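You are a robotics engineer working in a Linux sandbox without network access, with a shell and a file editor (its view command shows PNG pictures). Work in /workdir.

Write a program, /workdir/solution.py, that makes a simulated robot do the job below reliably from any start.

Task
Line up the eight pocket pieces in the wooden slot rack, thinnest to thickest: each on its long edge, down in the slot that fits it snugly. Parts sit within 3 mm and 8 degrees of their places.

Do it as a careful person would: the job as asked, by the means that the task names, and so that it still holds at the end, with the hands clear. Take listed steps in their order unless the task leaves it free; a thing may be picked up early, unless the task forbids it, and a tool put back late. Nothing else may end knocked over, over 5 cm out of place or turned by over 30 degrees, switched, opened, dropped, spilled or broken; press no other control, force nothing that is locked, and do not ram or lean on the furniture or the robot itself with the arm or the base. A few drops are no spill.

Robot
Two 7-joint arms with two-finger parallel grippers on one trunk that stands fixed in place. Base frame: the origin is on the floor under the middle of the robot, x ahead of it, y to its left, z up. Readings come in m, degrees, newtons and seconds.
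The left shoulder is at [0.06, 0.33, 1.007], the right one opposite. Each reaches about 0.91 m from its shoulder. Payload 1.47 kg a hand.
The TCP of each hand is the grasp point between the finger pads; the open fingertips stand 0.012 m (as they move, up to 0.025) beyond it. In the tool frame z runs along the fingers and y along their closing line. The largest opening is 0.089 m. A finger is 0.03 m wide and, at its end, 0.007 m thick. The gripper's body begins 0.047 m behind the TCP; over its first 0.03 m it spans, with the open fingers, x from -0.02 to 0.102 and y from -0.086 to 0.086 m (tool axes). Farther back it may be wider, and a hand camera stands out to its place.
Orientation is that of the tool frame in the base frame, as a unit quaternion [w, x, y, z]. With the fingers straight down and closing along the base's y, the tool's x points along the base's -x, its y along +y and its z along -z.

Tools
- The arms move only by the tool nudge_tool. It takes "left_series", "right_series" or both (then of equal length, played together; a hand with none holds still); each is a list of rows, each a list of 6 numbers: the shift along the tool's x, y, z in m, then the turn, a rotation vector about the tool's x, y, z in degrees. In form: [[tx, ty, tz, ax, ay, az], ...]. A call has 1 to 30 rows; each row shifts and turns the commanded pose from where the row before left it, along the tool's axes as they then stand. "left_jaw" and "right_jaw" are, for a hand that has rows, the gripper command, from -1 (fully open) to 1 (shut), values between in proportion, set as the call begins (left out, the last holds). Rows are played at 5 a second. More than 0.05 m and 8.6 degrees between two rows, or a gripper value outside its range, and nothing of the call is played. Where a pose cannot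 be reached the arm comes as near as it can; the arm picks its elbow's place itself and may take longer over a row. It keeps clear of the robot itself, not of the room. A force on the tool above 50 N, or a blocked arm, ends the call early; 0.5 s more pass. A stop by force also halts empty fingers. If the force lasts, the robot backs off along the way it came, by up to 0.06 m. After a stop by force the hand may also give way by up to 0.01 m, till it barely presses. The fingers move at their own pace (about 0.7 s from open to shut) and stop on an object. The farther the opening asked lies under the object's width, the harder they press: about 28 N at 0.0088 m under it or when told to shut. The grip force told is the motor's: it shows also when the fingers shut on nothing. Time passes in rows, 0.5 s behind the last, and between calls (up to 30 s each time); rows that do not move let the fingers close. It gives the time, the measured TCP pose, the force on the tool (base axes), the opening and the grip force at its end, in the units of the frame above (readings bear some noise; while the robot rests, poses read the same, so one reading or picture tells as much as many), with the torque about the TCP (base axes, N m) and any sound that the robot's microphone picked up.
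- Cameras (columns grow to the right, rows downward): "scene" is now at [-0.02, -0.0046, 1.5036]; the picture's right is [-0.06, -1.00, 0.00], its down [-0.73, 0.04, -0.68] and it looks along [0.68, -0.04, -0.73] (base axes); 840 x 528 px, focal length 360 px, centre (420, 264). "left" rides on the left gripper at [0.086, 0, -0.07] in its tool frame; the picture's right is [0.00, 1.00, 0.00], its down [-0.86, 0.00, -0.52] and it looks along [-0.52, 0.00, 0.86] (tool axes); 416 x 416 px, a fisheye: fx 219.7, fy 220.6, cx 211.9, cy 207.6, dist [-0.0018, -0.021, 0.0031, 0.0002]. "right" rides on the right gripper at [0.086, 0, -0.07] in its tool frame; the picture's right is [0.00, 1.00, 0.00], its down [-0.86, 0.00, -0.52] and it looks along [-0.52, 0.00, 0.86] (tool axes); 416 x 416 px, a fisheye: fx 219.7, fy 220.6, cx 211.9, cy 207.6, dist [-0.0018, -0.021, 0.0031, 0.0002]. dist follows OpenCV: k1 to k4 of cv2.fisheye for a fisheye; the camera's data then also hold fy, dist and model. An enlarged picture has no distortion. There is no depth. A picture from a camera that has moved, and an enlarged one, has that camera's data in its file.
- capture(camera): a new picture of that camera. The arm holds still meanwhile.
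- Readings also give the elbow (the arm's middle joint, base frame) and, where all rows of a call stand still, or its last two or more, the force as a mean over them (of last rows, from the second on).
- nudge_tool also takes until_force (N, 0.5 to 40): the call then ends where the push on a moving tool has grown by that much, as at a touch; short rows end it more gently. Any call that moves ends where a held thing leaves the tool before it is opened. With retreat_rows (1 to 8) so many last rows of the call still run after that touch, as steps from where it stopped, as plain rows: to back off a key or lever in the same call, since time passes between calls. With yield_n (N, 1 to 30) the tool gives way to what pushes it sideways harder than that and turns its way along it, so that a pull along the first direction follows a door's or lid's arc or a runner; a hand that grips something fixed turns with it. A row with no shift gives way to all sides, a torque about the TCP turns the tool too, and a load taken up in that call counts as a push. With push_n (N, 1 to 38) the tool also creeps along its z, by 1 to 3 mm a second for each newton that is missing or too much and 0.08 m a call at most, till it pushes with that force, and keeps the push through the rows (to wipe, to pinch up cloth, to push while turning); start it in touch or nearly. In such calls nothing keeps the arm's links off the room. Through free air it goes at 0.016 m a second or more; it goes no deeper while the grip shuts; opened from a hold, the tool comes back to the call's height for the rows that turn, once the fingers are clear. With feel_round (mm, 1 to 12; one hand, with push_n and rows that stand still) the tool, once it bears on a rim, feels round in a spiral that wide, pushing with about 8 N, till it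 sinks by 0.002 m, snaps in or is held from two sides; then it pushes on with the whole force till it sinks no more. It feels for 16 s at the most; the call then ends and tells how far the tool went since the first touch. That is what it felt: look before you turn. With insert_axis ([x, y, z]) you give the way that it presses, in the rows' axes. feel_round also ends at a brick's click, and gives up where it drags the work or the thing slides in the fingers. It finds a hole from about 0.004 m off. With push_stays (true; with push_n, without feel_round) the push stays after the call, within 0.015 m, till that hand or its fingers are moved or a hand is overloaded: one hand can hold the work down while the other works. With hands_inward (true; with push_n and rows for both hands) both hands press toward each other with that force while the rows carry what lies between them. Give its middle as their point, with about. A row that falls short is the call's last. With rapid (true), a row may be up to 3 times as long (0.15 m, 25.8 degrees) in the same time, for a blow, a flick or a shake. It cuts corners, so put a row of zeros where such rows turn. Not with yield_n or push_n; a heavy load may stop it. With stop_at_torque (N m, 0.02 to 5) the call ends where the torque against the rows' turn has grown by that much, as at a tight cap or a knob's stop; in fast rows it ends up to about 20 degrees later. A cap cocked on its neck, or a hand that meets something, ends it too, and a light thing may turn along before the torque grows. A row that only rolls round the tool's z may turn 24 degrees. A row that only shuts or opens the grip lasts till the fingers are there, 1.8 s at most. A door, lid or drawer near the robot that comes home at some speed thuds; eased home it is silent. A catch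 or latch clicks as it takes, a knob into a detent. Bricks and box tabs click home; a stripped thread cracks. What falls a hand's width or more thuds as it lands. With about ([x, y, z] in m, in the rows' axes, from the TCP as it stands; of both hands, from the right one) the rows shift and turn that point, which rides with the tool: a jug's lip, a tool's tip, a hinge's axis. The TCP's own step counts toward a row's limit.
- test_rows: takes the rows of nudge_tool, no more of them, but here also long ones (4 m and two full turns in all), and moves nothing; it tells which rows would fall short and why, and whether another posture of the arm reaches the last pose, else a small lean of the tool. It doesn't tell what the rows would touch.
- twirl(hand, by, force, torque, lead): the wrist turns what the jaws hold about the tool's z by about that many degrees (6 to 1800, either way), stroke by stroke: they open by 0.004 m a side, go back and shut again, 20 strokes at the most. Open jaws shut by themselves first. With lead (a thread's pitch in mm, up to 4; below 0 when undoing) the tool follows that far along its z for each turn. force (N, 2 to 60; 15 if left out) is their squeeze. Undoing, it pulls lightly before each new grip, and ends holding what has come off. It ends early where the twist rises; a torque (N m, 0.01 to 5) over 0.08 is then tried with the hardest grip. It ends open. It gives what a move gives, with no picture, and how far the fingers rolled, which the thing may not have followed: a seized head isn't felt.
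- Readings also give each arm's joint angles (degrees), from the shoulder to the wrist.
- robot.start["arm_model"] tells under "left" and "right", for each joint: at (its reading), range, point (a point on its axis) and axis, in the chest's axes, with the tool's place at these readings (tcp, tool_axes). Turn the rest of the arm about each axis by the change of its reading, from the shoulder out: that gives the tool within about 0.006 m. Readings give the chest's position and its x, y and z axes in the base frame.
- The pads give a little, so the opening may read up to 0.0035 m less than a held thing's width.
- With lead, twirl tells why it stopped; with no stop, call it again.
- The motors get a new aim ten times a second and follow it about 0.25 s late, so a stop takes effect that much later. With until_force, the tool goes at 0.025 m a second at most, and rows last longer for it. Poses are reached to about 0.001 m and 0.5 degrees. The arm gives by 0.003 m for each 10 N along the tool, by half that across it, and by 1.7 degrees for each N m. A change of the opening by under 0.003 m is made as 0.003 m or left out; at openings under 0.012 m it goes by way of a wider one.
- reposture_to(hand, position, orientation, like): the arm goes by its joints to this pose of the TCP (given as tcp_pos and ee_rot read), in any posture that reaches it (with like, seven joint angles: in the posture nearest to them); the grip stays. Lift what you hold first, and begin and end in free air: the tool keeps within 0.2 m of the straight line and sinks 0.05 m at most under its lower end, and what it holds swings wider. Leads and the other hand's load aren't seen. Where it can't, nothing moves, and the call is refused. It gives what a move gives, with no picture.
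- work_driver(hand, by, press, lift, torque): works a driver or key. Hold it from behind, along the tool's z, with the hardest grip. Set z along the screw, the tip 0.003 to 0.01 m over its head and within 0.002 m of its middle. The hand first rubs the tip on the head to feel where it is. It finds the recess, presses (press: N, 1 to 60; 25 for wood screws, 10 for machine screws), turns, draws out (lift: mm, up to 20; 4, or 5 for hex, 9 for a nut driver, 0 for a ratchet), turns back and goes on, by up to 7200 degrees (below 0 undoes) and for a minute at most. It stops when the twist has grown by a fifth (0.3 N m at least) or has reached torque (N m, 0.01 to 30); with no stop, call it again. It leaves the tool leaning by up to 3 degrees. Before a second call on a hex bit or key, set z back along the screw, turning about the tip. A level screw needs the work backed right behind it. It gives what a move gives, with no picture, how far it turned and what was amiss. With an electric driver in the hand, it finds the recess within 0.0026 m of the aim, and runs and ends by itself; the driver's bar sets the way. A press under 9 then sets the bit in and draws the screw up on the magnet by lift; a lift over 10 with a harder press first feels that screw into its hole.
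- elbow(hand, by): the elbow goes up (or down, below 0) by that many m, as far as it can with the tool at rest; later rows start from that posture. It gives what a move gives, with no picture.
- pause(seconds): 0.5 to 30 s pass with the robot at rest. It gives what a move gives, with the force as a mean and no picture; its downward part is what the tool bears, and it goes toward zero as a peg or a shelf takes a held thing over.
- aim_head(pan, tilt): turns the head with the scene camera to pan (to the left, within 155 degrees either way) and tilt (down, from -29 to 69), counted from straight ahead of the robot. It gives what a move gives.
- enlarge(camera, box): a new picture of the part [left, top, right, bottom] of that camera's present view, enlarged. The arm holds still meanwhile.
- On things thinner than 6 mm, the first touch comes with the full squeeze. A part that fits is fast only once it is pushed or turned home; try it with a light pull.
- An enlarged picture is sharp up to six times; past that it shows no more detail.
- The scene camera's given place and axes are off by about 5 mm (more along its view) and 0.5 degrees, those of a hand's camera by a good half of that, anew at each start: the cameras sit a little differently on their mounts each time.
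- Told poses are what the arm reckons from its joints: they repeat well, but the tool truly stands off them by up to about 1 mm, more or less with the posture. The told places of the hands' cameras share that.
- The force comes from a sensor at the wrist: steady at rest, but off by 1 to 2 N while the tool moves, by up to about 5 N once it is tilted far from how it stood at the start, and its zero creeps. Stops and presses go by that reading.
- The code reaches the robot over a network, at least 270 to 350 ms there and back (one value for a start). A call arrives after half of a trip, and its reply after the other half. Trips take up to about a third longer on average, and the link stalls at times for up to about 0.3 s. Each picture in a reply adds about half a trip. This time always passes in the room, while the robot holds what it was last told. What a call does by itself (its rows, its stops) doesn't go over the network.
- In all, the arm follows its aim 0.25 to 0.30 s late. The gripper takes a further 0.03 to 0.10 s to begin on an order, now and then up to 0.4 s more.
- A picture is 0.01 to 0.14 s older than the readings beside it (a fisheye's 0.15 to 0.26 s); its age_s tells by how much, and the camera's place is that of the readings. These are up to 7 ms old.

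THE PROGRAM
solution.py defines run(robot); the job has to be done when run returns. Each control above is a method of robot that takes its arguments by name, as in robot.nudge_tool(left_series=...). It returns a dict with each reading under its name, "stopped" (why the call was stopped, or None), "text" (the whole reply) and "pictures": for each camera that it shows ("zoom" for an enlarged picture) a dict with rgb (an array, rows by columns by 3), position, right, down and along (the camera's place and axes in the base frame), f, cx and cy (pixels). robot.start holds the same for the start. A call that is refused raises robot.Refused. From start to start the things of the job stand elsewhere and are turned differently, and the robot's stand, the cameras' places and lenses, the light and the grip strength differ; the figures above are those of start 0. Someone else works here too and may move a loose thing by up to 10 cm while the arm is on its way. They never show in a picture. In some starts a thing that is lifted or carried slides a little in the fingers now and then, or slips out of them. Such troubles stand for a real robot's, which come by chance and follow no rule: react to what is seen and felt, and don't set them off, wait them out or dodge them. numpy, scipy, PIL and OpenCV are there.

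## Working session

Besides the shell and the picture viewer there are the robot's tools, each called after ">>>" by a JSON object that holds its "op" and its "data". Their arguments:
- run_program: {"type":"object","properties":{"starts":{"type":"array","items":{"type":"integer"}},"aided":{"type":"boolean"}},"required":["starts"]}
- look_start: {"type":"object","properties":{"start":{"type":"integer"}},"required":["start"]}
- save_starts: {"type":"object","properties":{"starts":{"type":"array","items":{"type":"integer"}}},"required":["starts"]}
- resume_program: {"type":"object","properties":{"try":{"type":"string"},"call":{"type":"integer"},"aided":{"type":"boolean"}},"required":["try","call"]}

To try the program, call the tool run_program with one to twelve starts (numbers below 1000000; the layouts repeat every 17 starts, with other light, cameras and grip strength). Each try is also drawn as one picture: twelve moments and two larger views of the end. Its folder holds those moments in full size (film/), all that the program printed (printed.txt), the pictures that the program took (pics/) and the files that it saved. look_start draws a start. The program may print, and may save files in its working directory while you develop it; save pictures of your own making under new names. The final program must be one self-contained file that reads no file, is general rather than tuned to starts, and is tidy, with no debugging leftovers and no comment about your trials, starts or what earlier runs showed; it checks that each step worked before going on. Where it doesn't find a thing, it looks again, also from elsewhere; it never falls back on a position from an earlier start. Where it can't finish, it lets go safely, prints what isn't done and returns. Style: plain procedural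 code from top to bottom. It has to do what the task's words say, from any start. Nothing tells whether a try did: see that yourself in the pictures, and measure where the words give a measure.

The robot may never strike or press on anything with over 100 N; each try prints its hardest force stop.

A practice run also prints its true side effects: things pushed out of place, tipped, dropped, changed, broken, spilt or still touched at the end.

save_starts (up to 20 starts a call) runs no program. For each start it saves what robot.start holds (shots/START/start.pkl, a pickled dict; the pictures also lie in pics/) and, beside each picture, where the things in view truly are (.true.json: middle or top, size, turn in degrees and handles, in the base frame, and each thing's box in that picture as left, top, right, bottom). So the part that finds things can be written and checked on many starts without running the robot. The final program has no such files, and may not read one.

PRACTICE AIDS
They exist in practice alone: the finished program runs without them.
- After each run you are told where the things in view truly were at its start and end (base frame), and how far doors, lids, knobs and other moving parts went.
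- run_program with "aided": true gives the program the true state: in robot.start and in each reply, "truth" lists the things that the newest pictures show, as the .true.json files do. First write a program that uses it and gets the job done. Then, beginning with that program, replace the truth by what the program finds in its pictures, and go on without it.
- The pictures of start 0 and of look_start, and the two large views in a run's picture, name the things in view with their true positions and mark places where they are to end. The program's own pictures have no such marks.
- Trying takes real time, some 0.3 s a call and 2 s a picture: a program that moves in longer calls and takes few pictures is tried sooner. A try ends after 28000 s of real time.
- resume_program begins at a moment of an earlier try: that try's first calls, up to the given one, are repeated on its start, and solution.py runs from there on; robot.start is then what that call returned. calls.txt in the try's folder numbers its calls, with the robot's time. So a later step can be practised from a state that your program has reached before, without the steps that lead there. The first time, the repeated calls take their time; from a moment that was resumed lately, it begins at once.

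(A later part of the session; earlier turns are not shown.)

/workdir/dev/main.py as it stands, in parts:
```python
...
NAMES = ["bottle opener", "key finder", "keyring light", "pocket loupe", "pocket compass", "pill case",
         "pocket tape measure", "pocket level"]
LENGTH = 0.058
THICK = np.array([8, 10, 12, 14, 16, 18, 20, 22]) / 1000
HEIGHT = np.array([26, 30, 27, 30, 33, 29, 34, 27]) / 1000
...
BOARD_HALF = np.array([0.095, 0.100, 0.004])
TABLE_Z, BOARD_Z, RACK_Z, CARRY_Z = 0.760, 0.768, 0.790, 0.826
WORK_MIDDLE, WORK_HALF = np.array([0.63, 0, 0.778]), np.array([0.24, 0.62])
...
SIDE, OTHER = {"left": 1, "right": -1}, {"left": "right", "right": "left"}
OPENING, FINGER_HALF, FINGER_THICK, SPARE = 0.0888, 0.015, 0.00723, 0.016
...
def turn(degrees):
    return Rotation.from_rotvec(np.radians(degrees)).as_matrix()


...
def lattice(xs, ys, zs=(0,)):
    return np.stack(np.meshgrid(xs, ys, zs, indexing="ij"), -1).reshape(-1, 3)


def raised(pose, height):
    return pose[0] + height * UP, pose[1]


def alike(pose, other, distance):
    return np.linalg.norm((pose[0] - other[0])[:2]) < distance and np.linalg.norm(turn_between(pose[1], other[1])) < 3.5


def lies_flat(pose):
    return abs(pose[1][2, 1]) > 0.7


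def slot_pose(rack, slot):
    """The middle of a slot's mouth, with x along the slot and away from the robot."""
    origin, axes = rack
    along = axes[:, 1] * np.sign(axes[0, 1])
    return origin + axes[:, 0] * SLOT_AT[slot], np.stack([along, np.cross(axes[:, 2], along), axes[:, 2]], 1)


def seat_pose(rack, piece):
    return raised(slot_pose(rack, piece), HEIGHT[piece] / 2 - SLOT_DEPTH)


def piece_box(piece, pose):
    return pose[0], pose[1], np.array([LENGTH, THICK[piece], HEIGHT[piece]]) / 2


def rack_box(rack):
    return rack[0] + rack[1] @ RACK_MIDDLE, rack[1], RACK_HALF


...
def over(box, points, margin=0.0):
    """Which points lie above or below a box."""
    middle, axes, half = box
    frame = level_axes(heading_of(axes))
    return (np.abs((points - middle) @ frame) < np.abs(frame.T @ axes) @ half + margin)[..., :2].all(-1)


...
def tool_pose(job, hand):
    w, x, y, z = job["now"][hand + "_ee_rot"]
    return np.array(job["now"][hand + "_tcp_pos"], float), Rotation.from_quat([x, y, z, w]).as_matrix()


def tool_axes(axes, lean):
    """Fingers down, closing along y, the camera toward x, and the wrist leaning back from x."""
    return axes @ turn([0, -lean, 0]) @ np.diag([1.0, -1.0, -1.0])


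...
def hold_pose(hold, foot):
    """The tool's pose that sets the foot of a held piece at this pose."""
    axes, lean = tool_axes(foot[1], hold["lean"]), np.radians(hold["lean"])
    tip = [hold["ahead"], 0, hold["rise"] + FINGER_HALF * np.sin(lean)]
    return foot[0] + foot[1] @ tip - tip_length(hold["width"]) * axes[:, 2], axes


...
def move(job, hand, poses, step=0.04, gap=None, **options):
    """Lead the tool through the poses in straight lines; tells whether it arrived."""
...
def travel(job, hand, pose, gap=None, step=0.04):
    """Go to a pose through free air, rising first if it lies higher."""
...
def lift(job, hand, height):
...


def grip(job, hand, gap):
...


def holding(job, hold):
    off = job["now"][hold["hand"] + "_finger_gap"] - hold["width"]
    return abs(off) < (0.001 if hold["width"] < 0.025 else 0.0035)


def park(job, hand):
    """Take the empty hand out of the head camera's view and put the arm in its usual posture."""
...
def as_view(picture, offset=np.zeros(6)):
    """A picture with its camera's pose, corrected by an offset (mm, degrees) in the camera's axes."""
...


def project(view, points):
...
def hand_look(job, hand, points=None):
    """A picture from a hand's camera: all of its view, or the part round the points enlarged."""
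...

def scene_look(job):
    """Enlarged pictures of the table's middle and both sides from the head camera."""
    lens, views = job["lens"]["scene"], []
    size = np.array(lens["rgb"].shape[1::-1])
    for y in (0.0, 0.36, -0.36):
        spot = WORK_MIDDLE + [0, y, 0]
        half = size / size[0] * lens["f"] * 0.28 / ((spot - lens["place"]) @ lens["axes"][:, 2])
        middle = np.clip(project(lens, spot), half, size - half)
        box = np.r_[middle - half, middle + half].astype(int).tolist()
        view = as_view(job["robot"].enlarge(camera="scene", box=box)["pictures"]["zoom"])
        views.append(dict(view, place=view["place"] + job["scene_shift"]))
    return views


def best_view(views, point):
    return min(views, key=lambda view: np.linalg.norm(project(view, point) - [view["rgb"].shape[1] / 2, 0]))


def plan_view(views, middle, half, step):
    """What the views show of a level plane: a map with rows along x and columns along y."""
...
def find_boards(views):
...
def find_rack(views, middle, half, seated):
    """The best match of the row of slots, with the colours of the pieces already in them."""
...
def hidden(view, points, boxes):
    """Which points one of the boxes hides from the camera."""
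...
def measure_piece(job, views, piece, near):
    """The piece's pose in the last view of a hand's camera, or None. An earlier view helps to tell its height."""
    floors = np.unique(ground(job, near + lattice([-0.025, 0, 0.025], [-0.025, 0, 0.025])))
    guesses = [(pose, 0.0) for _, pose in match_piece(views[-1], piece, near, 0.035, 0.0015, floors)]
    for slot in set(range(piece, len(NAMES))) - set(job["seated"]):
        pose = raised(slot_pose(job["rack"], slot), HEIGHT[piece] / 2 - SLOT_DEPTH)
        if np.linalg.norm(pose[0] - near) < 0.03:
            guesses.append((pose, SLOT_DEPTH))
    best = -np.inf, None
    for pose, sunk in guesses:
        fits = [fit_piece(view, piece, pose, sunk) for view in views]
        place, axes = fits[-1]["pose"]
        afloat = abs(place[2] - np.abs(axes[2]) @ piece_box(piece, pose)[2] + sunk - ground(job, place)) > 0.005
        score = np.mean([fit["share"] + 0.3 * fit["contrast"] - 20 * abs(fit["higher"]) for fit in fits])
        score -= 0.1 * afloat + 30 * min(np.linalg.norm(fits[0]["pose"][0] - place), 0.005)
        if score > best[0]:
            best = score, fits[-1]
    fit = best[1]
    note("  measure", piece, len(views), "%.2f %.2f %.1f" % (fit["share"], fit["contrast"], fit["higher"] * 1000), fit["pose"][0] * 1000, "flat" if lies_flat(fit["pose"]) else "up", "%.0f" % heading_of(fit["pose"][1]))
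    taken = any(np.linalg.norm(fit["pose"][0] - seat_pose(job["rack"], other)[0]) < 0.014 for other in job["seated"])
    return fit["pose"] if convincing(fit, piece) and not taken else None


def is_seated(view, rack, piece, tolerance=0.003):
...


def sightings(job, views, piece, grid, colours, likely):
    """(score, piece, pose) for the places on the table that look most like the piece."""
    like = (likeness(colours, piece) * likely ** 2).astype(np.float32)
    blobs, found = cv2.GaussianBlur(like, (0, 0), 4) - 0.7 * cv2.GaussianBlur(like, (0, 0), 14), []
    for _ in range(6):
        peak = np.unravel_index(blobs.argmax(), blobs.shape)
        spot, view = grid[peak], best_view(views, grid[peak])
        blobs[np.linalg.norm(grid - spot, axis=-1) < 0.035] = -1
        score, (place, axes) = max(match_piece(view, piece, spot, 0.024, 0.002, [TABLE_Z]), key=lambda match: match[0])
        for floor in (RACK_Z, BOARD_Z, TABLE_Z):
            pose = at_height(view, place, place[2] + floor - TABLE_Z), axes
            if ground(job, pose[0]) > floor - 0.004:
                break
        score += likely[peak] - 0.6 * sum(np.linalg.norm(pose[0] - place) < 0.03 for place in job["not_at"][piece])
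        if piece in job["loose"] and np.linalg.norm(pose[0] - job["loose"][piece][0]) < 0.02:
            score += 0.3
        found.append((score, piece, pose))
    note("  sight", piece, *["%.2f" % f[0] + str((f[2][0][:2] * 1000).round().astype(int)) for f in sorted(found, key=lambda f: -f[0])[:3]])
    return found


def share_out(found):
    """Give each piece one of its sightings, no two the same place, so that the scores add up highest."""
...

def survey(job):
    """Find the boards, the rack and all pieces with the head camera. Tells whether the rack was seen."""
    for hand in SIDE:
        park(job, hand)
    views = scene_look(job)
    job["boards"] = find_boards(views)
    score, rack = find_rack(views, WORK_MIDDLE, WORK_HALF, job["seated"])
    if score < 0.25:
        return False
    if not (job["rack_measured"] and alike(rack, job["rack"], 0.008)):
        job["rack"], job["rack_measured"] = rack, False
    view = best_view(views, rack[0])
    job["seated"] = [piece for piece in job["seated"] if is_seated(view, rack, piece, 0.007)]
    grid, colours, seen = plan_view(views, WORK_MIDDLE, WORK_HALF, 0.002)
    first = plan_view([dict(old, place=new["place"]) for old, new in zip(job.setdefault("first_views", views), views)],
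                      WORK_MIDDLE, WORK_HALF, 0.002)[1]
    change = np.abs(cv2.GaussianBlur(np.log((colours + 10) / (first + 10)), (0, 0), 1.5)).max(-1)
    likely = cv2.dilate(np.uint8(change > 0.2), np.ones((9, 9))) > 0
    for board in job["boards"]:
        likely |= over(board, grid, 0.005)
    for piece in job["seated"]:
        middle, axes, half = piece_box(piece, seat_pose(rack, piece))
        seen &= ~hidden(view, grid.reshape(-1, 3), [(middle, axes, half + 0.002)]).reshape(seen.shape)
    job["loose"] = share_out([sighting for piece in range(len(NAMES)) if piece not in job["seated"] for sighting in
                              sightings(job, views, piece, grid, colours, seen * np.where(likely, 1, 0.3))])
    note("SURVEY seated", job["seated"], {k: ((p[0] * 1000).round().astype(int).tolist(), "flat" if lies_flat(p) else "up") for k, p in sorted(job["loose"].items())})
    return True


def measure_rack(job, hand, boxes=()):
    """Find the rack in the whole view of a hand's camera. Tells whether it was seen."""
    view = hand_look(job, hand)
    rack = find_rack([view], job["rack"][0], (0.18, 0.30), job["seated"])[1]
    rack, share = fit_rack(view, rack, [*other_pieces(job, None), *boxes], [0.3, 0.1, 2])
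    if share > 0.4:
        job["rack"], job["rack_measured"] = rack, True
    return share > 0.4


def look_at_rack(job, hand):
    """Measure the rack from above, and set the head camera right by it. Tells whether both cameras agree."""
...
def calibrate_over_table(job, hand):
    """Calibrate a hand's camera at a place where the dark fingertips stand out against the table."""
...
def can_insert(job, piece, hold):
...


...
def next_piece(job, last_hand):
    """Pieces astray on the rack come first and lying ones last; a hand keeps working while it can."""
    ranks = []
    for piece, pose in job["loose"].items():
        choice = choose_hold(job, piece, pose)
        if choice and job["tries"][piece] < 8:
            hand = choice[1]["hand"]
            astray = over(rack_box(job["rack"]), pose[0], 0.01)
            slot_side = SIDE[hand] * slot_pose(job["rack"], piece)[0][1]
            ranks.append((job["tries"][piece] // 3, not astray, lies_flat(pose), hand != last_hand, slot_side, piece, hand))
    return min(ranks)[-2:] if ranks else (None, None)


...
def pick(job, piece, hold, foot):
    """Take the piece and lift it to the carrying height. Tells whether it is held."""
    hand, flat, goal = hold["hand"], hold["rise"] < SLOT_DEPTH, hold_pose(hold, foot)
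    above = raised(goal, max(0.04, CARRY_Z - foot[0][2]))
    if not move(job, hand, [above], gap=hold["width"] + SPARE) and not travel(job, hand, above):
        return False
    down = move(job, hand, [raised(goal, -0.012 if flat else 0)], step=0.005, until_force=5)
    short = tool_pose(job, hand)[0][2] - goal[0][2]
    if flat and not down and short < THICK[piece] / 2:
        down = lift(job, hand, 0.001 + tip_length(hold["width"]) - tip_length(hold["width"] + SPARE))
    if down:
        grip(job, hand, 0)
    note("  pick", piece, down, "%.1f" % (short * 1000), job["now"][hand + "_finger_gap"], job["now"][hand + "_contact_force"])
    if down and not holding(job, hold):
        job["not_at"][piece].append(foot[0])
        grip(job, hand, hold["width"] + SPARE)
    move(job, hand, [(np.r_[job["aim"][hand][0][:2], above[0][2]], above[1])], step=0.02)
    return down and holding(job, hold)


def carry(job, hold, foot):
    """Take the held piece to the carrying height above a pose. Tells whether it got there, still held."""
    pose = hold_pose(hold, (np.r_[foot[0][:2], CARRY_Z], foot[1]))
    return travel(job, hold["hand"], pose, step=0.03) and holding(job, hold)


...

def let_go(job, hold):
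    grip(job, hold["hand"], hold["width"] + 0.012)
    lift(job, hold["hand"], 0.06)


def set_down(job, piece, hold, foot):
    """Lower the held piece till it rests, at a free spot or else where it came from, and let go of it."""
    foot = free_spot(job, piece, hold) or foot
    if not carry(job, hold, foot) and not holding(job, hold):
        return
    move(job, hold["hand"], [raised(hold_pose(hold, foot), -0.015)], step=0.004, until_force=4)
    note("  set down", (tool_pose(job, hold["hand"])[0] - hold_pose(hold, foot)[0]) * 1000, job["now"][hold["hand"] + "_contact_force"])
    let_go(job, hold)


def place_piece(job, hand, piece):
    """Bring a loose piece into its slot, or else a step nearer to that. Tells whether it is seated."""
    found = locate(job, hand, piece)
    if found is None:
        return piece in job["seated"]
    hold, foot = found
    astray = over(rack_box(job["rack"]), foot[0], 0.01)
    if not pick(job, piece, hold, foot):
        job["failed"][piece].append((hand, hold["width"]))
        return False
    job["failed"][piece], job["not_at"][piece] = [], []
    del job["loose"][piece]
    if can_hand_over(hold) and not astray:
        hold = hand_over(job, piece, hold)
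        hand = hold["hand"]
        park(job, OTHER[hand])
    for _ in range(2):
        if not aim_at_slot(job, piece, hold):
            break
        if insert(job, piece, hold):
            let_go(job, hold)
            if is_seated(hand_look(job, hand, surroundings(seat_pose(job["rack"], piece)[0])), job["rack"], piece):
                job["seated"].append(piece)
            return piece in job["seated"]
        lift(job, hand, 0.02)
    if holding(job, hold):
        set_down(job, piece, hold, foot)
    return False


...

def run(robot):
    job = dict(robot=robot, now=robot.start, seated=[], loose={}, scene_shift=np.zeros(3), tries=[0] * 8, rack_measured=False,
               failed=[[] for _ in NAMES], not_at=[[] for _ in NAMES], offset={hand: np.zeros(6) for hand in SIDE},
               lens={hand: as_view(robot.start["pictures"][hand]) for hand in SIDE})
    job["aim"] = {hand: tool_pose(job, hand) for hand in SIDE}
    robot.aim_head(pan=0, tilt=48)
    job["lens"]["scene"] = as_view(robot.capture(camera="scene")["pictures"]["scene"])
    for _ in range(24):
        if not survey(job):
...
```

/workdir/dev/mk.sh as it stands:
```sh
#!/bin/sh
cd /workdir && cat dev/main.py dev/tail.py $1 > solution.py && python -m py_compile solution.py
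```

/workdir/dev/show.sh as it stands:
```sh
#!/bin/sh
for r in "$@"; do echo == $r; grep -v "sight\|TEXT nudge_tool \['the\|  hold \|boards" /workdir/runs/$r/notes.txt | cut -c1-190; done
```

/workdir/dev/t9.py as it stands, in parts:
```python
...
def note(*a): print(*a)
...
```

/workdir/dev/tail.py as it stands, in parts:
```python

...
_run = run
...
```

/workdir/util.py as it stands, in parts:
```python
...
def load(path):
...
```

```bash
cd /workdir && dev/show.sh 014_start0 | grep -v "seated?\|mouth\|calib" | head -230
```

```text
== 014_start0
[7] find_rack 0.70 [678.  50.] 278
[7] SURVEY seated [] {0: ([650, -314, 781], 'up'), 1: ([755, 362, 783], 'up'), 2: ([741, -226, 782], 'up'), 3: ([660, 269, 783], 'up'), 4: ([664, 359, 784], 'up'), 5: ([740, -317, 783], 'up'
[17] find_rack 0.60 [670.  54.] 280
[17] fit_rack 1.00 [ 1.72  0.48 -0.25 -1.28  0.47] 48 48 208 208
[17] shift [-6.28  4.48  0.  ] [-0.    0.47  0.72]
[17] PIECE 7 left t=48
[19]   measure 7 1 0.91 0.57 -0.3 [752.68 274.73 781.5 ] up -2
[21]   measure 7 2 0.98 0.86 0.0 [752.97 275.34 781.5 ] up -3
[24]   pick 7 True -0.4 0.022 [0.0, -0.1, 0.1]
[27] INJECTED DROP 7 0.16761094958741413
[32] find_rack 0.69 [672.  56.] 278
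[32] SURVEY seated [] {0: ([644, -310, 781], 'up'), 1: ([749, 366, 783], 'up'), 2: ([735, -222, 782], 'up'), 3: ([660, 275, 783], 'up'), 4: ([658, 363, 784], 'up'), 5: ([730, -311, 783], 'up
[32] PIECE 7 left t=73
[34]   measure 7 1 0.92 0.57 0.0 [742.18 226.19 781.5 ] up 5
[36]   measure 7 2 0.97 0.81 0.2 [741.54 227.78 781.5 ] up 4
[39]   pick 7 True 0.5 0.022 [-0.3, -0.8, 0.3]
[42] fit_rack 0.94 [-0.29 -0.01 -0.12  0.09 -0.  ] 8 8 22 25
[44]   down [1.95 0.01 0.77] [-0.2, -0.5, 0.4]
[47] PIECE 4 left t=116
[49]   measure 4 1 0.97 0.35 0.7 [659.57 362.24 784.5 ] up 6
[51]   measure 4 2 0.96 0.50 0.1 [660.17 362.47 784.5 ] up 6
[54]   pick 4 True 0.1 0.016 [-0.4, 0.1, -0.2]
[57] fit_rack 0.93 [-0.39 -0.19 -0.3   0.02 -0.  ] 13 15 68 68
[59]   down [ 0.59 -0.14  2.39] [-0.2, -0.1, 0.3]
[62] PIECE 3 left t=143
[64]   measure 3 1 0.81 0.26 -2.3 [662.05 271.91 783.  ] up 11
[66]   measure 3 2 0.94 0.21 -2.2 [662.31 272.35 783.  ] up 12
[69]   pick 3 True -0.1 0.0141 [-0.3, 0.1, 0.2]
[72] fit_rack 1.00 [-0.03 -1.15  0.4  -0.03  0.  ] 10 10 52 52
[75]   down [0.3  0.57 1.16] [0.1, 0.2, 0.5]
[78] PIECE 1 left t=169
[80]   measure 1 1 1.00 0.79 0.3 [749.76 365.7  783.  ] up 176
[82]   measure 1 2 1.00 0.95 2.4 [749.51 364.85 783.  ] up 176
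[85]   pick 1 True 0.1 0.0101 [-0.1, -0.2, 0.1]
[88] INJECTED DROP 1 0.21178773787392516
[93] find_rack 0.74 [670.  54.] 278
[93] SURVEY seated [7, 4, 3] {0: ([644, -310, 781], 'up'), 1: ([659, 393, 773], 'flat'), 2: ([735, -222, 782], 'up'), 5: ([730, -311, 783], 'up'), 6: ([646, -219, 785], 'up')}
[93] PIECE 0 right t=190
[95]   measure 0 1 0.87 0.56 -0.6 [ 645.48 -309.83  781.  ] up 7
[97]   measure 0 2 1.00 0.93 -1.6 [ 646.08 -307.98  781.  ] up 7
[100]   pick 0 True 0.1 0.008 [-1.0, -0.3, 0.8]
[103] INJECTED DROP 0 0.5338578741445045
[108] find_rack 0.71 [670.  54.] 278
[108] SURVEY seated [7, 4, 3] {0: ([641, -53, 803], 'up'), 1: ([659, 393, 773], 'flat'), 2: ([735, -222, 782], 'up'), 5: ([730, -311, 783], 'up'), 6: ([646, -219, 785], 'up')}
[108] PIECE 0 left t=229
[110]   measure 0 1 0.79 0.59 -0.9 [640.83 -53.52 806.14] up 3
[112]   measure 0 2 0.90 0.56 0.0 [635.18 -53.74 806.14] up 3
[115]   pick 0 True -0.6 0.008 [-0.1, 0.2, 0.5]
[118] fit_rack 0.92 [0.79 0.55 0.28 0.08 0.  ] 10 10 43 51
[122]   down [-0.56 -0.22 15.07] [-0.9, 0.2, 0.3]
[123]   FEEL [-2.65  0.63  4.66] stopped in row 1 (left hand): it sank and bears again, or is held from two sides; the commanded pose is now the measured one
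[126] PIECE 2 right t=275
[130]   measure 2 1 0.97 0.72 -0.9 [ 738.05 -221.4   781.5 ] up 171
[132]   measure 2 2 1.00 0.89 -0.1 [ 737.85 -221.53  781.5 ] up 170
[135]   pick 2 True -0.2 0.012 [-1.2, 0.1, 0.6]
[138] fit_rack 0.86 [-0.04 -0.02  0.21 -0.19  0.  ] 6 8 37 38
[140]   down [0.72 0.64 2.18] [-1.0, 0.1, 0.9]
[143] PIECE 5 right t=309
[145]   measure 5 1 0.95 0.40 -2.6 [ 736.36 -310.75  782.5 ] up 170
[147]   measure 5 2 0.89 0.53 -1.8 [ 736.39 -311.05  782.5 ] up 169
[150]   pick 5 True 0.2 0.0181 [-1.1, 0.3, 0.3]
[153] fit_rack 1.00 [-0.92 -0.75  0.14 -0.01  0.  ] 9 9 42 42
[155]   down [0.4  0.58 1.31] [-0.6, 0.7, 1.0]
[158] PIECE 6 right t=336
[160]   measure 6 1 1.00 0.39 -0.7 [ 648.15 -218.76  785.  ] up 2
[162]   measure 6 2 0.99 0.51 1.1 [ 648.14 -218.77  785.  ] up 2
[165]   pick 6 True 0.4 0.0199 [-0.5, 0.6, 0.9]
[168]    TEXT nudge_tool ['heard: thud']
[168] INJECTED DROP 6 0.33625319518073304
[173] find_rack 0.98 [672.  54.] 278
[173] SURVEY seated [7, 4, 3, 0, 2, 5] {1: ([661, 393, 773], 'flat'), 6: ([641, 141, 807], 'up')}
[173] PIECE 6 left t=358
[175]   measure 6 1 0.70 -0.00 -0.3 [670.29 147.3  809.92] up 9
[180] find_rack 0.97 [672.  54.] 278
[180] SURVEY seated [7, 4, 3, 0, 2, 5] {1: ([659, 393, 773], 'flat'), 6: ([618, 204, 807], 'up')}
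[180] PIECE 6 left t=379
[182]   measure 6 1 0.55 0.00 0.1 [648.26 210.64 809.92] up 8
[187] find_rack 0.97 [672.  54.] 278
[187] SURVEY seated [7, 4, 3, 0, 2, 5] {1: ([659, 393, 773], 'flat'), 6: ([627, 103, 807], 'up')}
[187] PIECE 1 left t=399
[189]   measure 1 1 0.94 0.95 -0.3 [662.01 391.46 773.  ] flat 93
[191]   measure 1 2 0.92 0.61 -0.5 [661.43 390.67 773.  ] flat 93
[195]   pick 1 True -3.4 0.058 [0.0, 0.5, -0.3]
[200]   pass 0.058 0.0101 [-2.4, -1.3, 2.0] None
[204]   spot 0.5246337288471083 [ 670. -210.  768.] 0.0
[206]   set down [0.4  0.8  1.15] [-0.3, 0.6, 0.6]
[213] find_rack 0.98 [672.  54.] 278
[213] SURVEY seated [7, 4, 3, 0, 2, 5] {1: ([668, -210, 783], 'up'), 6: ([627, 103, 807], 'up')}
[213] PIECE 1 right t=467
[215]   measure 1 1 0.99 0.62 0.5 [ 670.43 -210.43  783.  ] up 0
[217]   measure 1 2 1.00 0.97 1.1 [ 670.88 -211.65  783.  ] up -0
[220]   pick 1 True 0.6 0.0101 [-0.8, 0.2, 0.2]
[223] fit_rack 0.86 [ 0.94  0.75  0.   -0.08  0.  ] 3 3 10 14
[228]   down [0.07 0.2  3.18] [-0.9, 0.3, 1.0]
[231] PIECE 6 left t=504
[235]   measure 6 1 0.60 0.00 0.5 [657.67 107.81 809.78] up 6
[240] find_rack 1.06 [672.  54.] 278
[240] SURVEY seated [7, 4, 3, 0, 2, 5, 1] {6: ([652, -78, 807], 'up')}
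[240] PIECE 6 right t=521
[242]   measure 6 1 0.63 0.00 -0.3 [ 687.12 -102.49  809.78] up 9
[247] find_rack 1.06 [672.  54.] 278
[247] SURVEY seated [7, 4, 3, 0, 2, 5, 1] {6: ([633, 26, 807], 'up')}
[247] PIECE 6 right t=541
[249]   measure 6 1 0.61 0.00 0.1 [670.93  56.31 802.78] flat 9
[254] find_rack 1.06 [672.  54.] 278
[254] SURVEY seated [7, 4, 3, 0, 2, 5, 1] {6: ([878, -500, 777], 'up')}
[254] PIECE 6 right t=562
[256]   measure 6 1 0.72 0.38 -0.7 [ 864.67 -488.65  777.  ] up 144
[258]   measure 6 2 0.82 0.43 0.3 [ 864.54 -485.62  777.  ] up 147
[260]   pick 6 False 22.5 0.0355 [-1.2, 0.2, 1.0]
[266] find_rack 1.06 [672.  54.] 278
[266] SURVEY seated [7, 4, 3, 0, 2, 5, 1] {6: ([878, -500, 777], 'up')}
[266] PIECE 6 right t=590
[268]   measure 6 1 0.70 0.40 -0.7 [ 864.54 -488.65  777.  ] up 144
[270]   measure 6 2 0.66 0.29 -0.3 [ 868.6 -481.6  770. ] flat 142
[272]   pick 6 False 38.0 0.0496 [-1.1, 0.5, 0.1]
[278] find_rack 1.06 [672.  54.] 278
[278] SURVEY seated [7, 4, 3, 0, 2, 5, 1] {6: ([878, -500, 777], 'up')}
```

View /workdir/runs/014_start0/film.png

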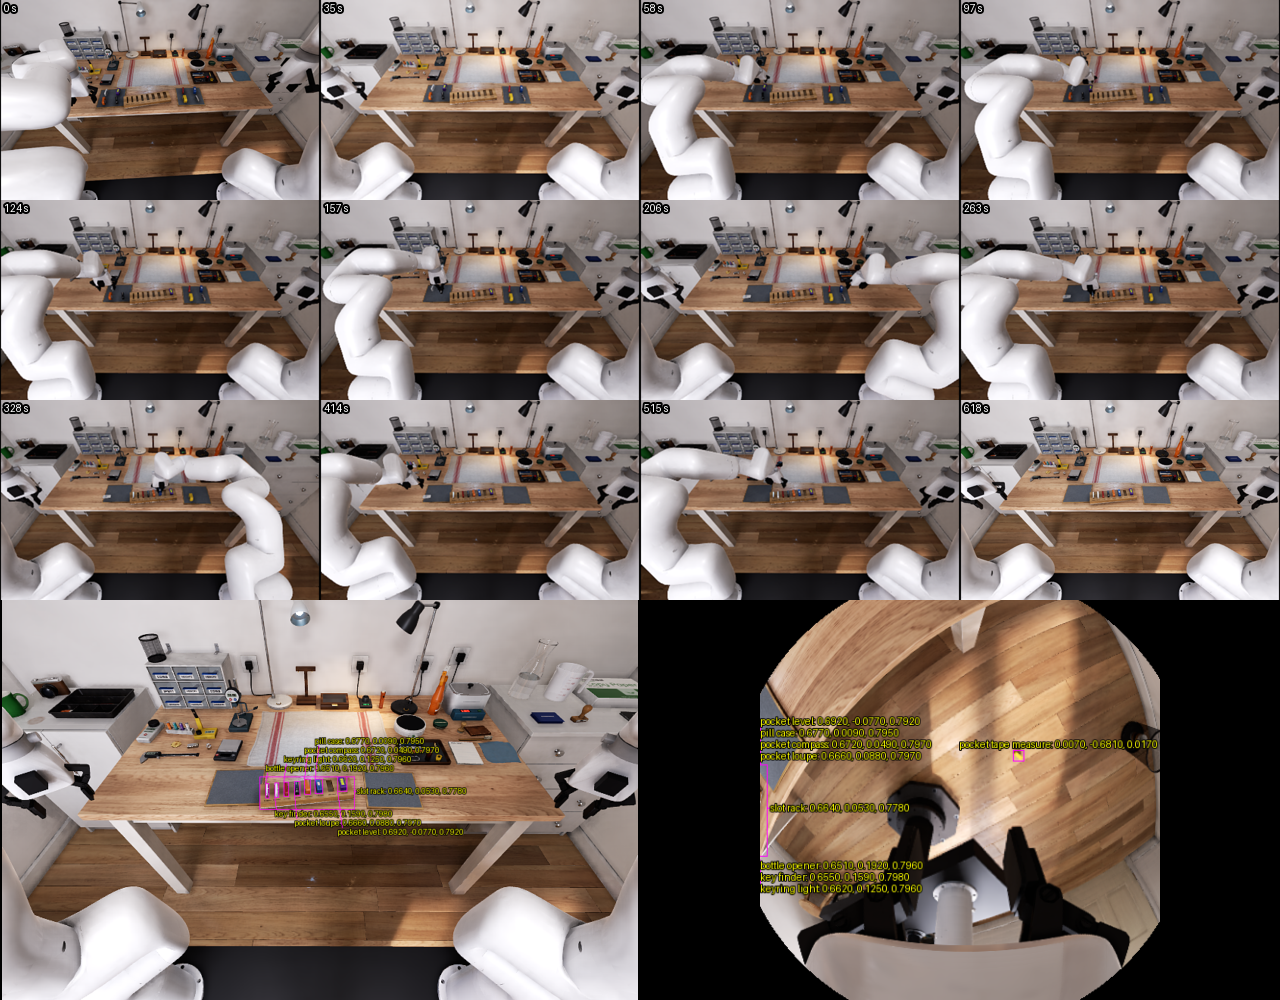

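```bash
cd /workdir && grep -h -B3 -A6 "left the tool" runs/013_start21/notes.txt | grep -v "sight\|seated?\|boards" | cut -c1-230; for r in runs/0{07,08,09,10,11,12,13}*; do n=$(grep -c "left the tool" $r/notes.txt 2>/dev/null); [ "$n" != "0" ] && echo $r $n; done; python - <<'E'
import pickle,glob
for r in sorted(glob.glob('/workdir/runs/*/log.pkl')):
    L=pickle.load(open(r,'rb'))
    for n,l in enumerate(L):
        s=l['out'].get('stopped')
        if s and 'left the tool' in s:
            h='left' if 'left hand' in s else 'right'
            print(r.split('/')[-2],n+1,s[:30],len(l['args'].get(h+'_series',[])),L[n-1]['out'].get(h+'_tcp_pos'),l['out'][h+'_tcp_pos'],l['out']['clock'])
E
```

```text
runs/013_start5 1Traceback (most recent call last):
  File "<stdin>", line 5, in <module>
KeyError: 'out'
```

```bash
cd /workdir && grep -v "sight\|seated?\|boards\|mouth" runs/013_start21/notes.txt | cut -c1-170 | sed -n 5,110p;  python - <<'E'
import pickle,glob
for r in sorted(glob.glob('/workdir/runs/*/log.pkl')):
    L=pickle.load(open(r,'rb'))
    for n,l in enumerate(L):
        s=l.get('out',{}).get('stopped')
        if s and 'left the tool' in s:
            h='left' if 'left hand' in s else 'right'
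            print(r.split('/')[-2],n+1,s[:30],len(l['args'].get(h+'_series',[])),L[n-1]['out'].get(h+'_tcp_pos'),l['out'][h+'_tcp_pos'],l['out']['clock'])
E
```

```text
[15] calib left [-1.52  1.97  0.7  -0.01 -0.02  0.01] 0.01 [14.07 13.77 13.22 10.25 10.25 12.35 11.6   8.23  5.64  5.64]
[17] find_rack 0.58 [668.  38.] 268
[17] fit_rack 0.53 [ 0.23 -0.23 -1.29 -0.97  0.38] 23 48 120 208
[17] shift [ 0.23 -4.23 -0.  ] [ 0.    0.38 -0.97]
[17] PIECE 7 left t=42
[19]   measure 7 1 0.82 0.46 [648.3  304.24 781.25] up 173 [0.82 0.67]
[21]   measure 7 2 0.87 0.72 [648.68 304.49 782.27] up 173 [0.87 0.59]
[21]   hold 7 -0.07 {'hand': 'left', 'lean': 20, 'width': np.float64(0.022), 'rise': 0.014, 'ahead': 0.0} -7
[24]   pick 7 True -0.5 0.022 [-0.1, -0.1, 0.6]
[27] fit_rack 1.00 [ 0.72  0.98 -0.33 -0.28 -0.  ] 6 6 27 27
[29]   down True [ 0.39  0.07 12.87] [-0.2, 0.4, 0.4]
[30]    TEXT nudge_tool ['the left tool went since the first touch: [0.001, -0.0019, -0.012]']
[30]   FEEL [ 1.62 -2.24  1.08] stopped in row 1 (left hand): it sank and bears again, or is held from two sides; the commanded pose is now the measured one
[33] PIECE 4 left t=72
[35]   measure 4 1 0.94 0.36 [563.01 399.21 785.26] up 1 [0.94 0.44]
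[37]   measure 4 2 0.90 0.54 [563.34 399.44 785.93] up 1 [0.9  0.38]
[37]   hold 4 -0.29 {'hand': 'left', 'lean': 10, 'width': np.float64(0.016), 'rise': 0.014, 'ahead': 0.0} 1
[40]   pick 4 True 0.2 0.0161 [0.1, -0.1, 0.5]
[43] fit_rack 0.77 [-1.6  -0.46 -0.78  0.2  -0.  ] 9 12 45 57
[45]   down True [ 0.46 -0.97  7.63] [0.1, -2.4, 0.7]
[46]    TEXT nudge_tool ['the left tool went since the first touch: [-0.0038, -0.0013, -0.0007]']
[46]   FEEL [-2.36 -2.53  6.74] None
[48]    NOT ARRIVED left [-8.5 -6.  -8.2] [-0.34 -1.84  0.55] None
[49] PIECE 3 left t=117
[51]   measure 3 1 0.91 0.10 [558.13 308.99 781.02] up 7 [0.91 0.3 ]
[53]   measure 3 2 0.88 0.15 [557.77 309.06 781.63] up 7 [0.88 0.36]
[53]   hold 3 -0.27 {'hand': 'left', 'lean': 0, 'width': np.float64(0.014), 'rise': 0.014, 'ahead': 0.0} 7
[56]   pick 3 True 0.8 0.0139 [0.0, 0.2, 0.3]
[59] fit_rack 0.69 [-1.97 -0.33 -0.81 -0.49 -0.  ] 6 9 31 44
[61]   down True [-0.27 -0.94  2.41] [0.1, -0.8, 0.9]
[64] PIECE 1 left t=142
[66]   measure 1 1 1.00 0.71 [652.77 394.87 783.4 ] up 171 [1.   0.38]
[68]   measure 1 2 1.00 0.96 [652.98 395.03 783.67] up 171 [1.   0.27]
[68]   hold 1 -0.35 {'hand': 'left', 'lean': 0, 'width': np.float64(0.01), 'rise': 0.014, 'ahead': 0.0} -9
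[71]   pick 1 True -0.6 0.0099 [-0.1, 0.0, 0.3]
[74] fit_rack 0.73 [-0.39 -0.24 -1.11  0.22 -0.01] 9 12 45 63
[76]   down True [ 1.12 -0.05 11.19] [0.2, 0.2, 0.9]
[77]    TEXT nudge_tool ['the left tool went since the first touch: [0.0007, -0.0006, -0.0118]']
[77]   FEEL [ 1.65 -0.7  -0.7 ] stopped in row 1 (left hand): it sank and bears again, or is held from two sides; the commanded pose is now the measured one
[80] PIECE 0 right t=170
[84]   measure 0 1 0.77 0.60 [ 564.44 -294.58  779.59] up 8 [0.77 0.38]
[86]   measure 0 2 0.88 0.93 [ 564.   -294.03  777.12] up 8 [0.88 0.39]
[86]   hold 0 0.15 {'hand': 'right', 'lean': 40, 'width': np.float64(0.008), 'rise': 0.014, 'ahead': 0.0} 8
[89]   pick 0 True -1.5 0.0081 [-0.7, -0.3, 0.0]
[92] fit_rack 1.00 [ 1.16 -1.56 -0.02  0.26 -0.  ] 3 3 12 12
[96]   down False [ 0.31  0.7  -2.56] [-1.1, -1.1, 4.3]
[99] fit_rack 0.92 [-0.25  0.31 -0.02  0.04 -0.  ] 3 3 10 12
[101]   down False [ 0.87  0.53 -2.16] [-1.7, -1.6, 4.4]
[102]   spot 0.10606690765995028 [570. 180. 760.] 0.0
[104]   set down [-0.69  0.3  -0.31] [-0.6, -0.2, 1.0]
[111] find_rack 0.73 [666.  38.] 266
[111] SURVEY seated [7, 4, 3, 1] {0: ([571, 184, 773], 'up'), 2: ([653, -206, 782], 'up'), 5: ([652, -297, 782], 'up'), 6: ([563, -207, 785], 'up')}
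[111] PIECE 0 left t=234
[113]   measure 0 1 0.34 0.63 [565.17 180.11 772.47] up -0 [0.34 0.26]
[118] find_rack 0.73 [666.  38.] 266
[118] SURVEY seated [7, 4, 3, 1] {0: ([571, 184, 773], 'up'), 2: ([653, -206, 782], 'up'), 5: ([652, -297, 782], 'up'), 6: ([563, -207, 785], 'up')}
[118] PIECE 0 left t=253
[120]   measure 0 1 0.43 0.60 [564.76 180.9  772.34] up 0 [0.43 0.26]
[125] find_rack 0.73 [666.  38.] 266
[125] SURVEY seated [7, 4, 3, 1] {0: ([750, -130, 773], 'up'), 2: ([653, -206, 782], 'up'), 5: ([652, -297, 782], 'up'), 6: ([563, -207, 785], 'up')}
[125] PIECE 2 right t=273
[127]   measure 2 1 0.80 0.71 [ 654.59 -204.34  781.43] up 172 [0.8  0.36]
[129]   measure 2 2 0.92 0.87 [ 655.01 -204.39  782.26] up 171 [0.92 0.38]
[129]   hold 2 0.14 {'hand': 'right', 'lean': 30, 'width': np.float64(0.012), 'rise': 0.014, 'ahead': 0.0} -9
[132]   pick 2 True 1.0 0.0121 [0.1, 0.2, -0.1]
[135] fit_rack 1.00 [ 0.68 -0.06 -0.06 -0.03 -0.  ] 3 3 19 19
[137]   down True [ 1.02  0.09 -0.1 ] [-0.2, 0.3, 0.7]
[140] PIECE 5 right t=310
[142]   measure 5 1 0.85 0.62 [ 655.12 -294.5   780.07] up 171 [0.85 0.47]
[144]   measure 5 2 0.43 0.00 [ 689.78 -309.65  780.94] up 90 [0.43 0.36]
[144]   measure 5 1 0.46 0.00 [ 689.64 -310.64  777.37] flat 90 [0.46 0.46]
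[149] find_rack 0.77 [666.  38.] 266
[149] SURVEY seated [7, 4, 3, 1, 2] {0: ([592, 476, 764], 'flat'), 5: ([641, -226, 782], 'up'), 6: ([563, -207, 785], 'up')}
[149] PIECE 5 right t=324
[151]   measure 5 1 0.87 0.64 [ 634.03 -222.03  781.52] up 172 [0.87 0.44]
[153]   measure 5 2 0.92 0.65 [ 634.23 -222.24  782.54] up 172 [0.92 0.52]
[153]   hold 5 -0.08 {'hand': 'right', 'lean': 10, 'width': np.float64(0.018), 'rise': 0.014, 'ahead': 0.0} -8
[156]   pick 5 True -0.6 0.018 [0.3, -0.1, 0.5]
[159] fit_rack 0.86 [ 0.58  0.11 -0.23 -0.04 -0.  ] 6 7 24 28
[162]   down True [-0.12  0.14 -0.78] [-0.4, -0.4, 0.7]
[165] PIECE 6 right t=363
[167]   measure 6 1 0.99 0.47 [ 565.4  -204.7   785.11] up 3 [0.99 0.54]
[169]   measure 6 2 0.94 0.47 [ 565.46 -204.68  785.18] up 3 [0.94 0.39]
[169]   hold 6 -0.19 {'hand': 'right', 'lean': 0, 'width': np.float64(0.02), 'rise': 0.014, 'ahead': 0.0} 3
[172]   pick 6 True 0.3 0.0201 [0.1, -0.2, 0.7]
[175] fit_rack 1.00 [ 0.25  0.31 -0.19 -0.03 -0.  ] 5 5 25 25
[177]   down True [ 0.62 -0.38  0.17] [-0.4, 0.2, 0.6]
[180] PIECE 0 left t=389
[184]   measure 0 1 0.37 0.09 [573.83 469.77 781.13] up 177 [0.35 0.3  0.37 0.31]
[189] find_rack 0.94 [664.  38.] 266
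[189] SURVEY seated [7, 4, 3, 1, 2, 5, 6] {0: ([655, 89, 794], 'flat')}
[189] PIECE 0 left t=402
[190]    NOT ARRIVED left [-1.02 -0.58  3.83] [-0.25  0.23 -0.04] None
[192]   measure 0 1 0.84 0.16 [669.19  77.52 804.79] up 176 [0.84 0.45 0.78]
[194]   measure 0 2 0.75 -0.11 [667.29  73.27 791.13] up -2 [0.69 0.51 0.75]
[194]   measure 0 1 0.91 -0.06 [666.81  76.31 791.75] up -2 [0.76 0.74 0.91]
[196]   measure 0 2 0.88 0.06 [667.45  76.51 792.45] up -3 [0.75 0.54 0.88]
[196]   hold 0 -0.06 {'hand': 'left', 'lean': 0, 'width': np.float64(0.008), 'rise': 0.014, 'ahead': 0.0} -3
[199]   pick 0 True 0.4 0.0139 [0.1, -4.3, 1.1]
[206] find_rack 0.94 [664.  38.] 266
[206] SURVEY seated [7, 4, 3, 1, 2, 5, 6] {0: ([655, 89, 794], 'flat')}
[206] PIECE 0 left t=442
[208]   measure 0 1 0.82 0.13 [669.19  77.86 804.53] up 177 [0.82 0.44 0.73]
[210]   measure 0 2 0.76 0.00 [669.53  78.52 807.83] up -3 [0.76 0.41 0.72]
[210]   hold 0 1.14 {'hand': 'left', 'lean': 0, 'width': np.float64(0.008), 'rise': 0.014, 'ahead': 0.0} -3
[213]   pick 0 True -0.3 0.0 [0.0, 0.3, 0.1]
007_start21 99 stopped in row 17 (right hand) 19 None [0.6182, 0.1166, 0.8636] 156.6
013_start5 123 stopped in row 4 (right hand): 4 [0.7143, -0.1961, 0.8071] [0.7143, -0.1966, 0.8678] 268.0
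```

```bash
cd /workdir && python - <<'E'
s=open('dev/main.py').read()
def rep(a,b):
    global s
    assert s.count(a)==1,(s.count(a),a)
    s=s.replace(a,b)
rep("0.760, 0.768, 0.790, 0.826","0.760, 0.768, 0.790, 0.828")
rep('''def holding(job, hold):
    off =''','''def loaded(job, hand):
    return job["now"][hand + "_grip_force"] > 5 and job["now"][hand + "_finger_gap"] > 0.003


def holding(job, hold):
    """Whether the finger gap is that of the piece."""
    off =''')
rep('''def best_view(views, point):
    return min(views, key=lambda view: np.linalg.norm(project(view, point) - [view["rgb"].shape[1] / 2, 0]))
''','''def looks_from_above(job):
    """The same from the hands' cameras, which also see what the rack hides from the head."""
    views = []
    for hand, y in (("left", 0.0), ("left", 0.34), ("right", -0.34)):
        park(job, OTHER[hand])
        travel(job, hand, (WORK_MIDDLE + [-0.05, y, 0.22], tool_axes(np.eye(3), 10)), OPENING)
        views.append(hand_look(job, hand, WORK_MIDDLE + lattice([-0.14, 0.25], [y - 0.2, y + 0.2])))
    return views


def best_view(views, point):
    return min(views, key=lambda view: abs(project(view, point)[0] - view["rgb"].shape[1] / 2))
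''')
a=s.index("def survey(job):"); b=s.index("def measure_rack(")
s=s[:a]+'''def changed_places(job, views):
    """Where the head camera's views differ from its first ones."""
    firsts = [dict(first, place=view["place"]) for first, view in zip(job.setdefault("first_views", views), views)]
    now, first = (plan_view(these, WORK_MIDDLE, WORK_HALF, 0.002)[1] for these in (views, firsts))
    change = np.abs(cv2.GaussianBlur(np.log((now + 10) / (first + 10)), (0, 0), 1.5)).max(-1)
    return cv2.dilate(np.uint8(change > 0.2), np.ones((9, 9))) > 0


def survey(job, from_above):
    """Find the boards, the rack and all pieces. Tells whether the rack was seen."""
    for hand in SIDE:
        park(job, hand)
    views = looks_from_head(job)
    likely = changed_places(job, views).astype(float)
    if from_above:
        views = looks_from_above(job)
    job["boards"] = max(find_boards(views), job["boards"], key=len)
    score, rack = find_rack(views, WORK_MIDDLE, WORK_HALF, job["seated"])
    if score < 0.25:
        return False
    if not (job["rack_measured"] and alike(rack, job["rack"], 0.008)):
        job["rack"], job["rack_measured"] = rack, False
    view = best_view(views, rack[0])
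    job["seated"] = [piece for piece in job["seated"] if is_seated(view, rack, piece, 0.007)]

    # A piece is looked for where something has changed, on the boards, and less keenly near them and the rack.
    grid, colours, seen = plan_view(views, WORK_MIDDLE, WORK_HALF, 0.002)
    for box in [*job["boards"], rack_box(rack)]:
        likely = np.maximum(likely, over(box, grid, 0.07) * (0.8 if from_above else 0.3))
    for board in job["boards"]:
        likely[over(board, grid, 0.005)] = 1
    for piece in job["seated"]:
        middle, axes, half = piece_box(piece, seat_pose(rack, piece))
        seen &= ~hidden(view, grid.reshape(-1, 3), [(middle, axes, half + 0.002)]).reshape(seen.shape)
    job["loose"] = share_out([sighting for piece in PIECES if piece not in job["seated"]
                              for sighting in sightings(job, views, piece, grid, colours, likely * seen)])
    note("SURVEY", from_above, "seated", job["seated"], {k: ((p[0] * 1000).round().astype(int).tolist(), "flat" if lies_flat(p) else "up") for k, p in sorted(job["loose"].items())})
    return True


'''+s[b:]
rep("def scene_look(job):","def looks_from_head(job):")
rep('''LENGTH = 0.058
''','''PIECES = range(len(NAMES))
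LENGTH = 0.058
''')
rep("set(range(piece, len(NAMES))) - set","set(PIECES[piece:]) - set")
rep('''        peak = np.unravel_index(blobs.argmax(), blobs.shape)
        spot, view''','''        peak = np.unravel_index(np.where(likely > 0, blobs, -1).argmax(), blobs.shape)
        spot, view''')
rep('''        if choice and job["tries"][piece] < 8:
''','''        if choice:
''')
rep('''    move(job, hand, [(np.r_[job["aim"][hand][0][:2], above[0][2]], above[1])], step=0.02)
    return down and holding(job, hold)
''','''    move(job, hand, [(np.r_[job["aim"][hand][0][:2], above[0][2]], above[1])], step=0.02)
    return loaded(job, hand) and holding(job, hold)
''')
rep('''    if not carry(job, hold, foot) and not holding(job, hold):
        return
    move(job, hold["hand"], [raised(hold_pose(hold, foot), -0.015)], step=0.004, until_force=4)
    note("  set down", (tool_pose(job, hold["hand"])[0] - hold_pose(hold, foot)[0]) * 1000, job["now"][hold["hand"] + "_contact_force"])
    let_go(job, hold)
''','''    carry(job, hold, foot)
    release(job, hold["hand"])
''')
rep('''def let_go(job, hold):
    grip(job, hold["hand"], hold["width"] + 0.012)
    lift(job, hold["hand"], 0.06)


def set_down(job, piece, hold, foot):
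    """Lower the held piece till it rests, at a free spot or else where it came from, and let go of it."""
''','''def let_go(job, hand):
    grip(job, hand, job["now"][hand + "_finger_gap"] + 0.012)
    lift(job, hand, 0.06)


def release(job, hand):
    """If the hand holds anything, lower it till it rests and let go of it."""
    if loaded(job, hand):
        place, axes = job["aim"][hand]
        move(job, hand, [(np.r_[place[:2], TABLE_Z], axes)], step=0.004, until_force=4)
        note("  set down", tool_pose(job, hand)[0] * 1000, job["now"][hand + "_contact_force"])
        let_go(job, hand)


def set_down(job, piece, hold, foot):
    """Put the held piece down at a free spot, or else where it came from."""
''')
rep("            let_go(job, hold)\n","            let_go(job, hand)\n")
rep('''    if holding(job, hold):
        set_down(job, piece, hold, foot)
''','''    if loaded(job, hand):
        set_down(job, piece, hold, foot)
''')
a=s.index("def run(robot):")
s=s[:a]+'''def place_pieces(job, hand):
    """Seat the surveyed pieces one after another, till all are in or one goes amiss."""
    for side in (OTHER[hand], hand):
        if not job["offset"][side].any():
            calibrate_over_table(job, side)
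    if not (job["rack_measured"] or look_at_rack(job, hand)):
        return
    piece, hand = next_piece(job, hand)
    while piece is not None:
        note("PIECE", piece, hand, "t=%.0f" % job["now"]["clock"])
        park(job, OTHER[hand])
        job["tries"][piece] += 1
        if not place_piece(job, hand, piece):
            return
        piece, hand = next_piece(job, hand)


def run(robot):
    job = dict(robot=robot, now=robot.start, boards=[], seated=[], loose={}, rack_measured=False,
               tries=[0 for _ in PIECES], failed=[[] for _ in PIECES], not_at=[[] for _ in PIECES],
               offset={hand: np.zeros(6) for hand in SIDE}, scene_shift=np.zeros(3),
               lens={hand: as_view(robot.start["pictures"][hand]) for hand in SIDE})
    job["aim"] = {hand: tool_pose(job, hand) for hand in SIDE}
    robot.aim_head(pan=0, tilt=48)
    job["lens"]["scene"] = as_view(robot.capture(camera="scene")["pictures"]["scene"])

    # Each round begins with a survey. After rounds that gained nothing, it is made from elsewhere.
    most, idle = 0, 0
    while idle < 12:
        try:
            if survey(job, from_above=idle in (2, 5, 8)):
                if len(job["seated"]) == len(PIECES):
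                    break
                place_pieces(job, "right" if idle % 2 else "left")
        except robot.Refused as reason:
            print("A move was refused:", reason)
        for hand in SIDE:
            release(job, hand)
        idle = 0 if len(job["seated"]) > most else idle + 1
        most = max(most, len(job["seated"]))

    for hand in SIDE:
        park(job, hand)
    missing = [name for piece, name in enumerate(NAMES) if piece not in job["seated"]]
    print("Not in its slot: " + ", ".join(missing) if missing else "All eight pieces stand in their slots.")
'''
open('dev/main.py','w').write(s)
E
cat > dev/inject.py <<'E'

_aim_at_slot, _done, _rng = aim_at_slot, set(), None
def aim_at_slot(job, piece, hold):
    global _rng, DROP
    if _rng is None:
        _rng = np.random.default_rng(int(job["robot"].start["pictures"]["scene"]["rgb"].sum()) % 100000)
        DROP = _rng.choice(8, 4, replace=False)
    if piece in DROP and piece not in _done:
        _done.add(piece)
        hand = hold["hand"]; place, axes = job["aim"][hand]
        goal = hold_pose(hold, (np.r_[slot_pose(job["rack"], piece)[0][:2], CARRY_Z], slot_pose(job["rack"], piece)[1]))
        f = _rng.uniform(0.0, 1.0)
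        if can_insert(job, piece, hold):
            move(job, hand, [(place + f * (goal[0] - place), axes @ turn([_rng.choice([-6, 6]), 0, 0]))])
        grip(job, hand, 0.05)
        note("INJECTED DROP", piece, f)
        return False
    return _aim_at_slot(job, piece, hold)
E
dev/mk.sh dev/inject.py && echo ok
```

```text
ok
```

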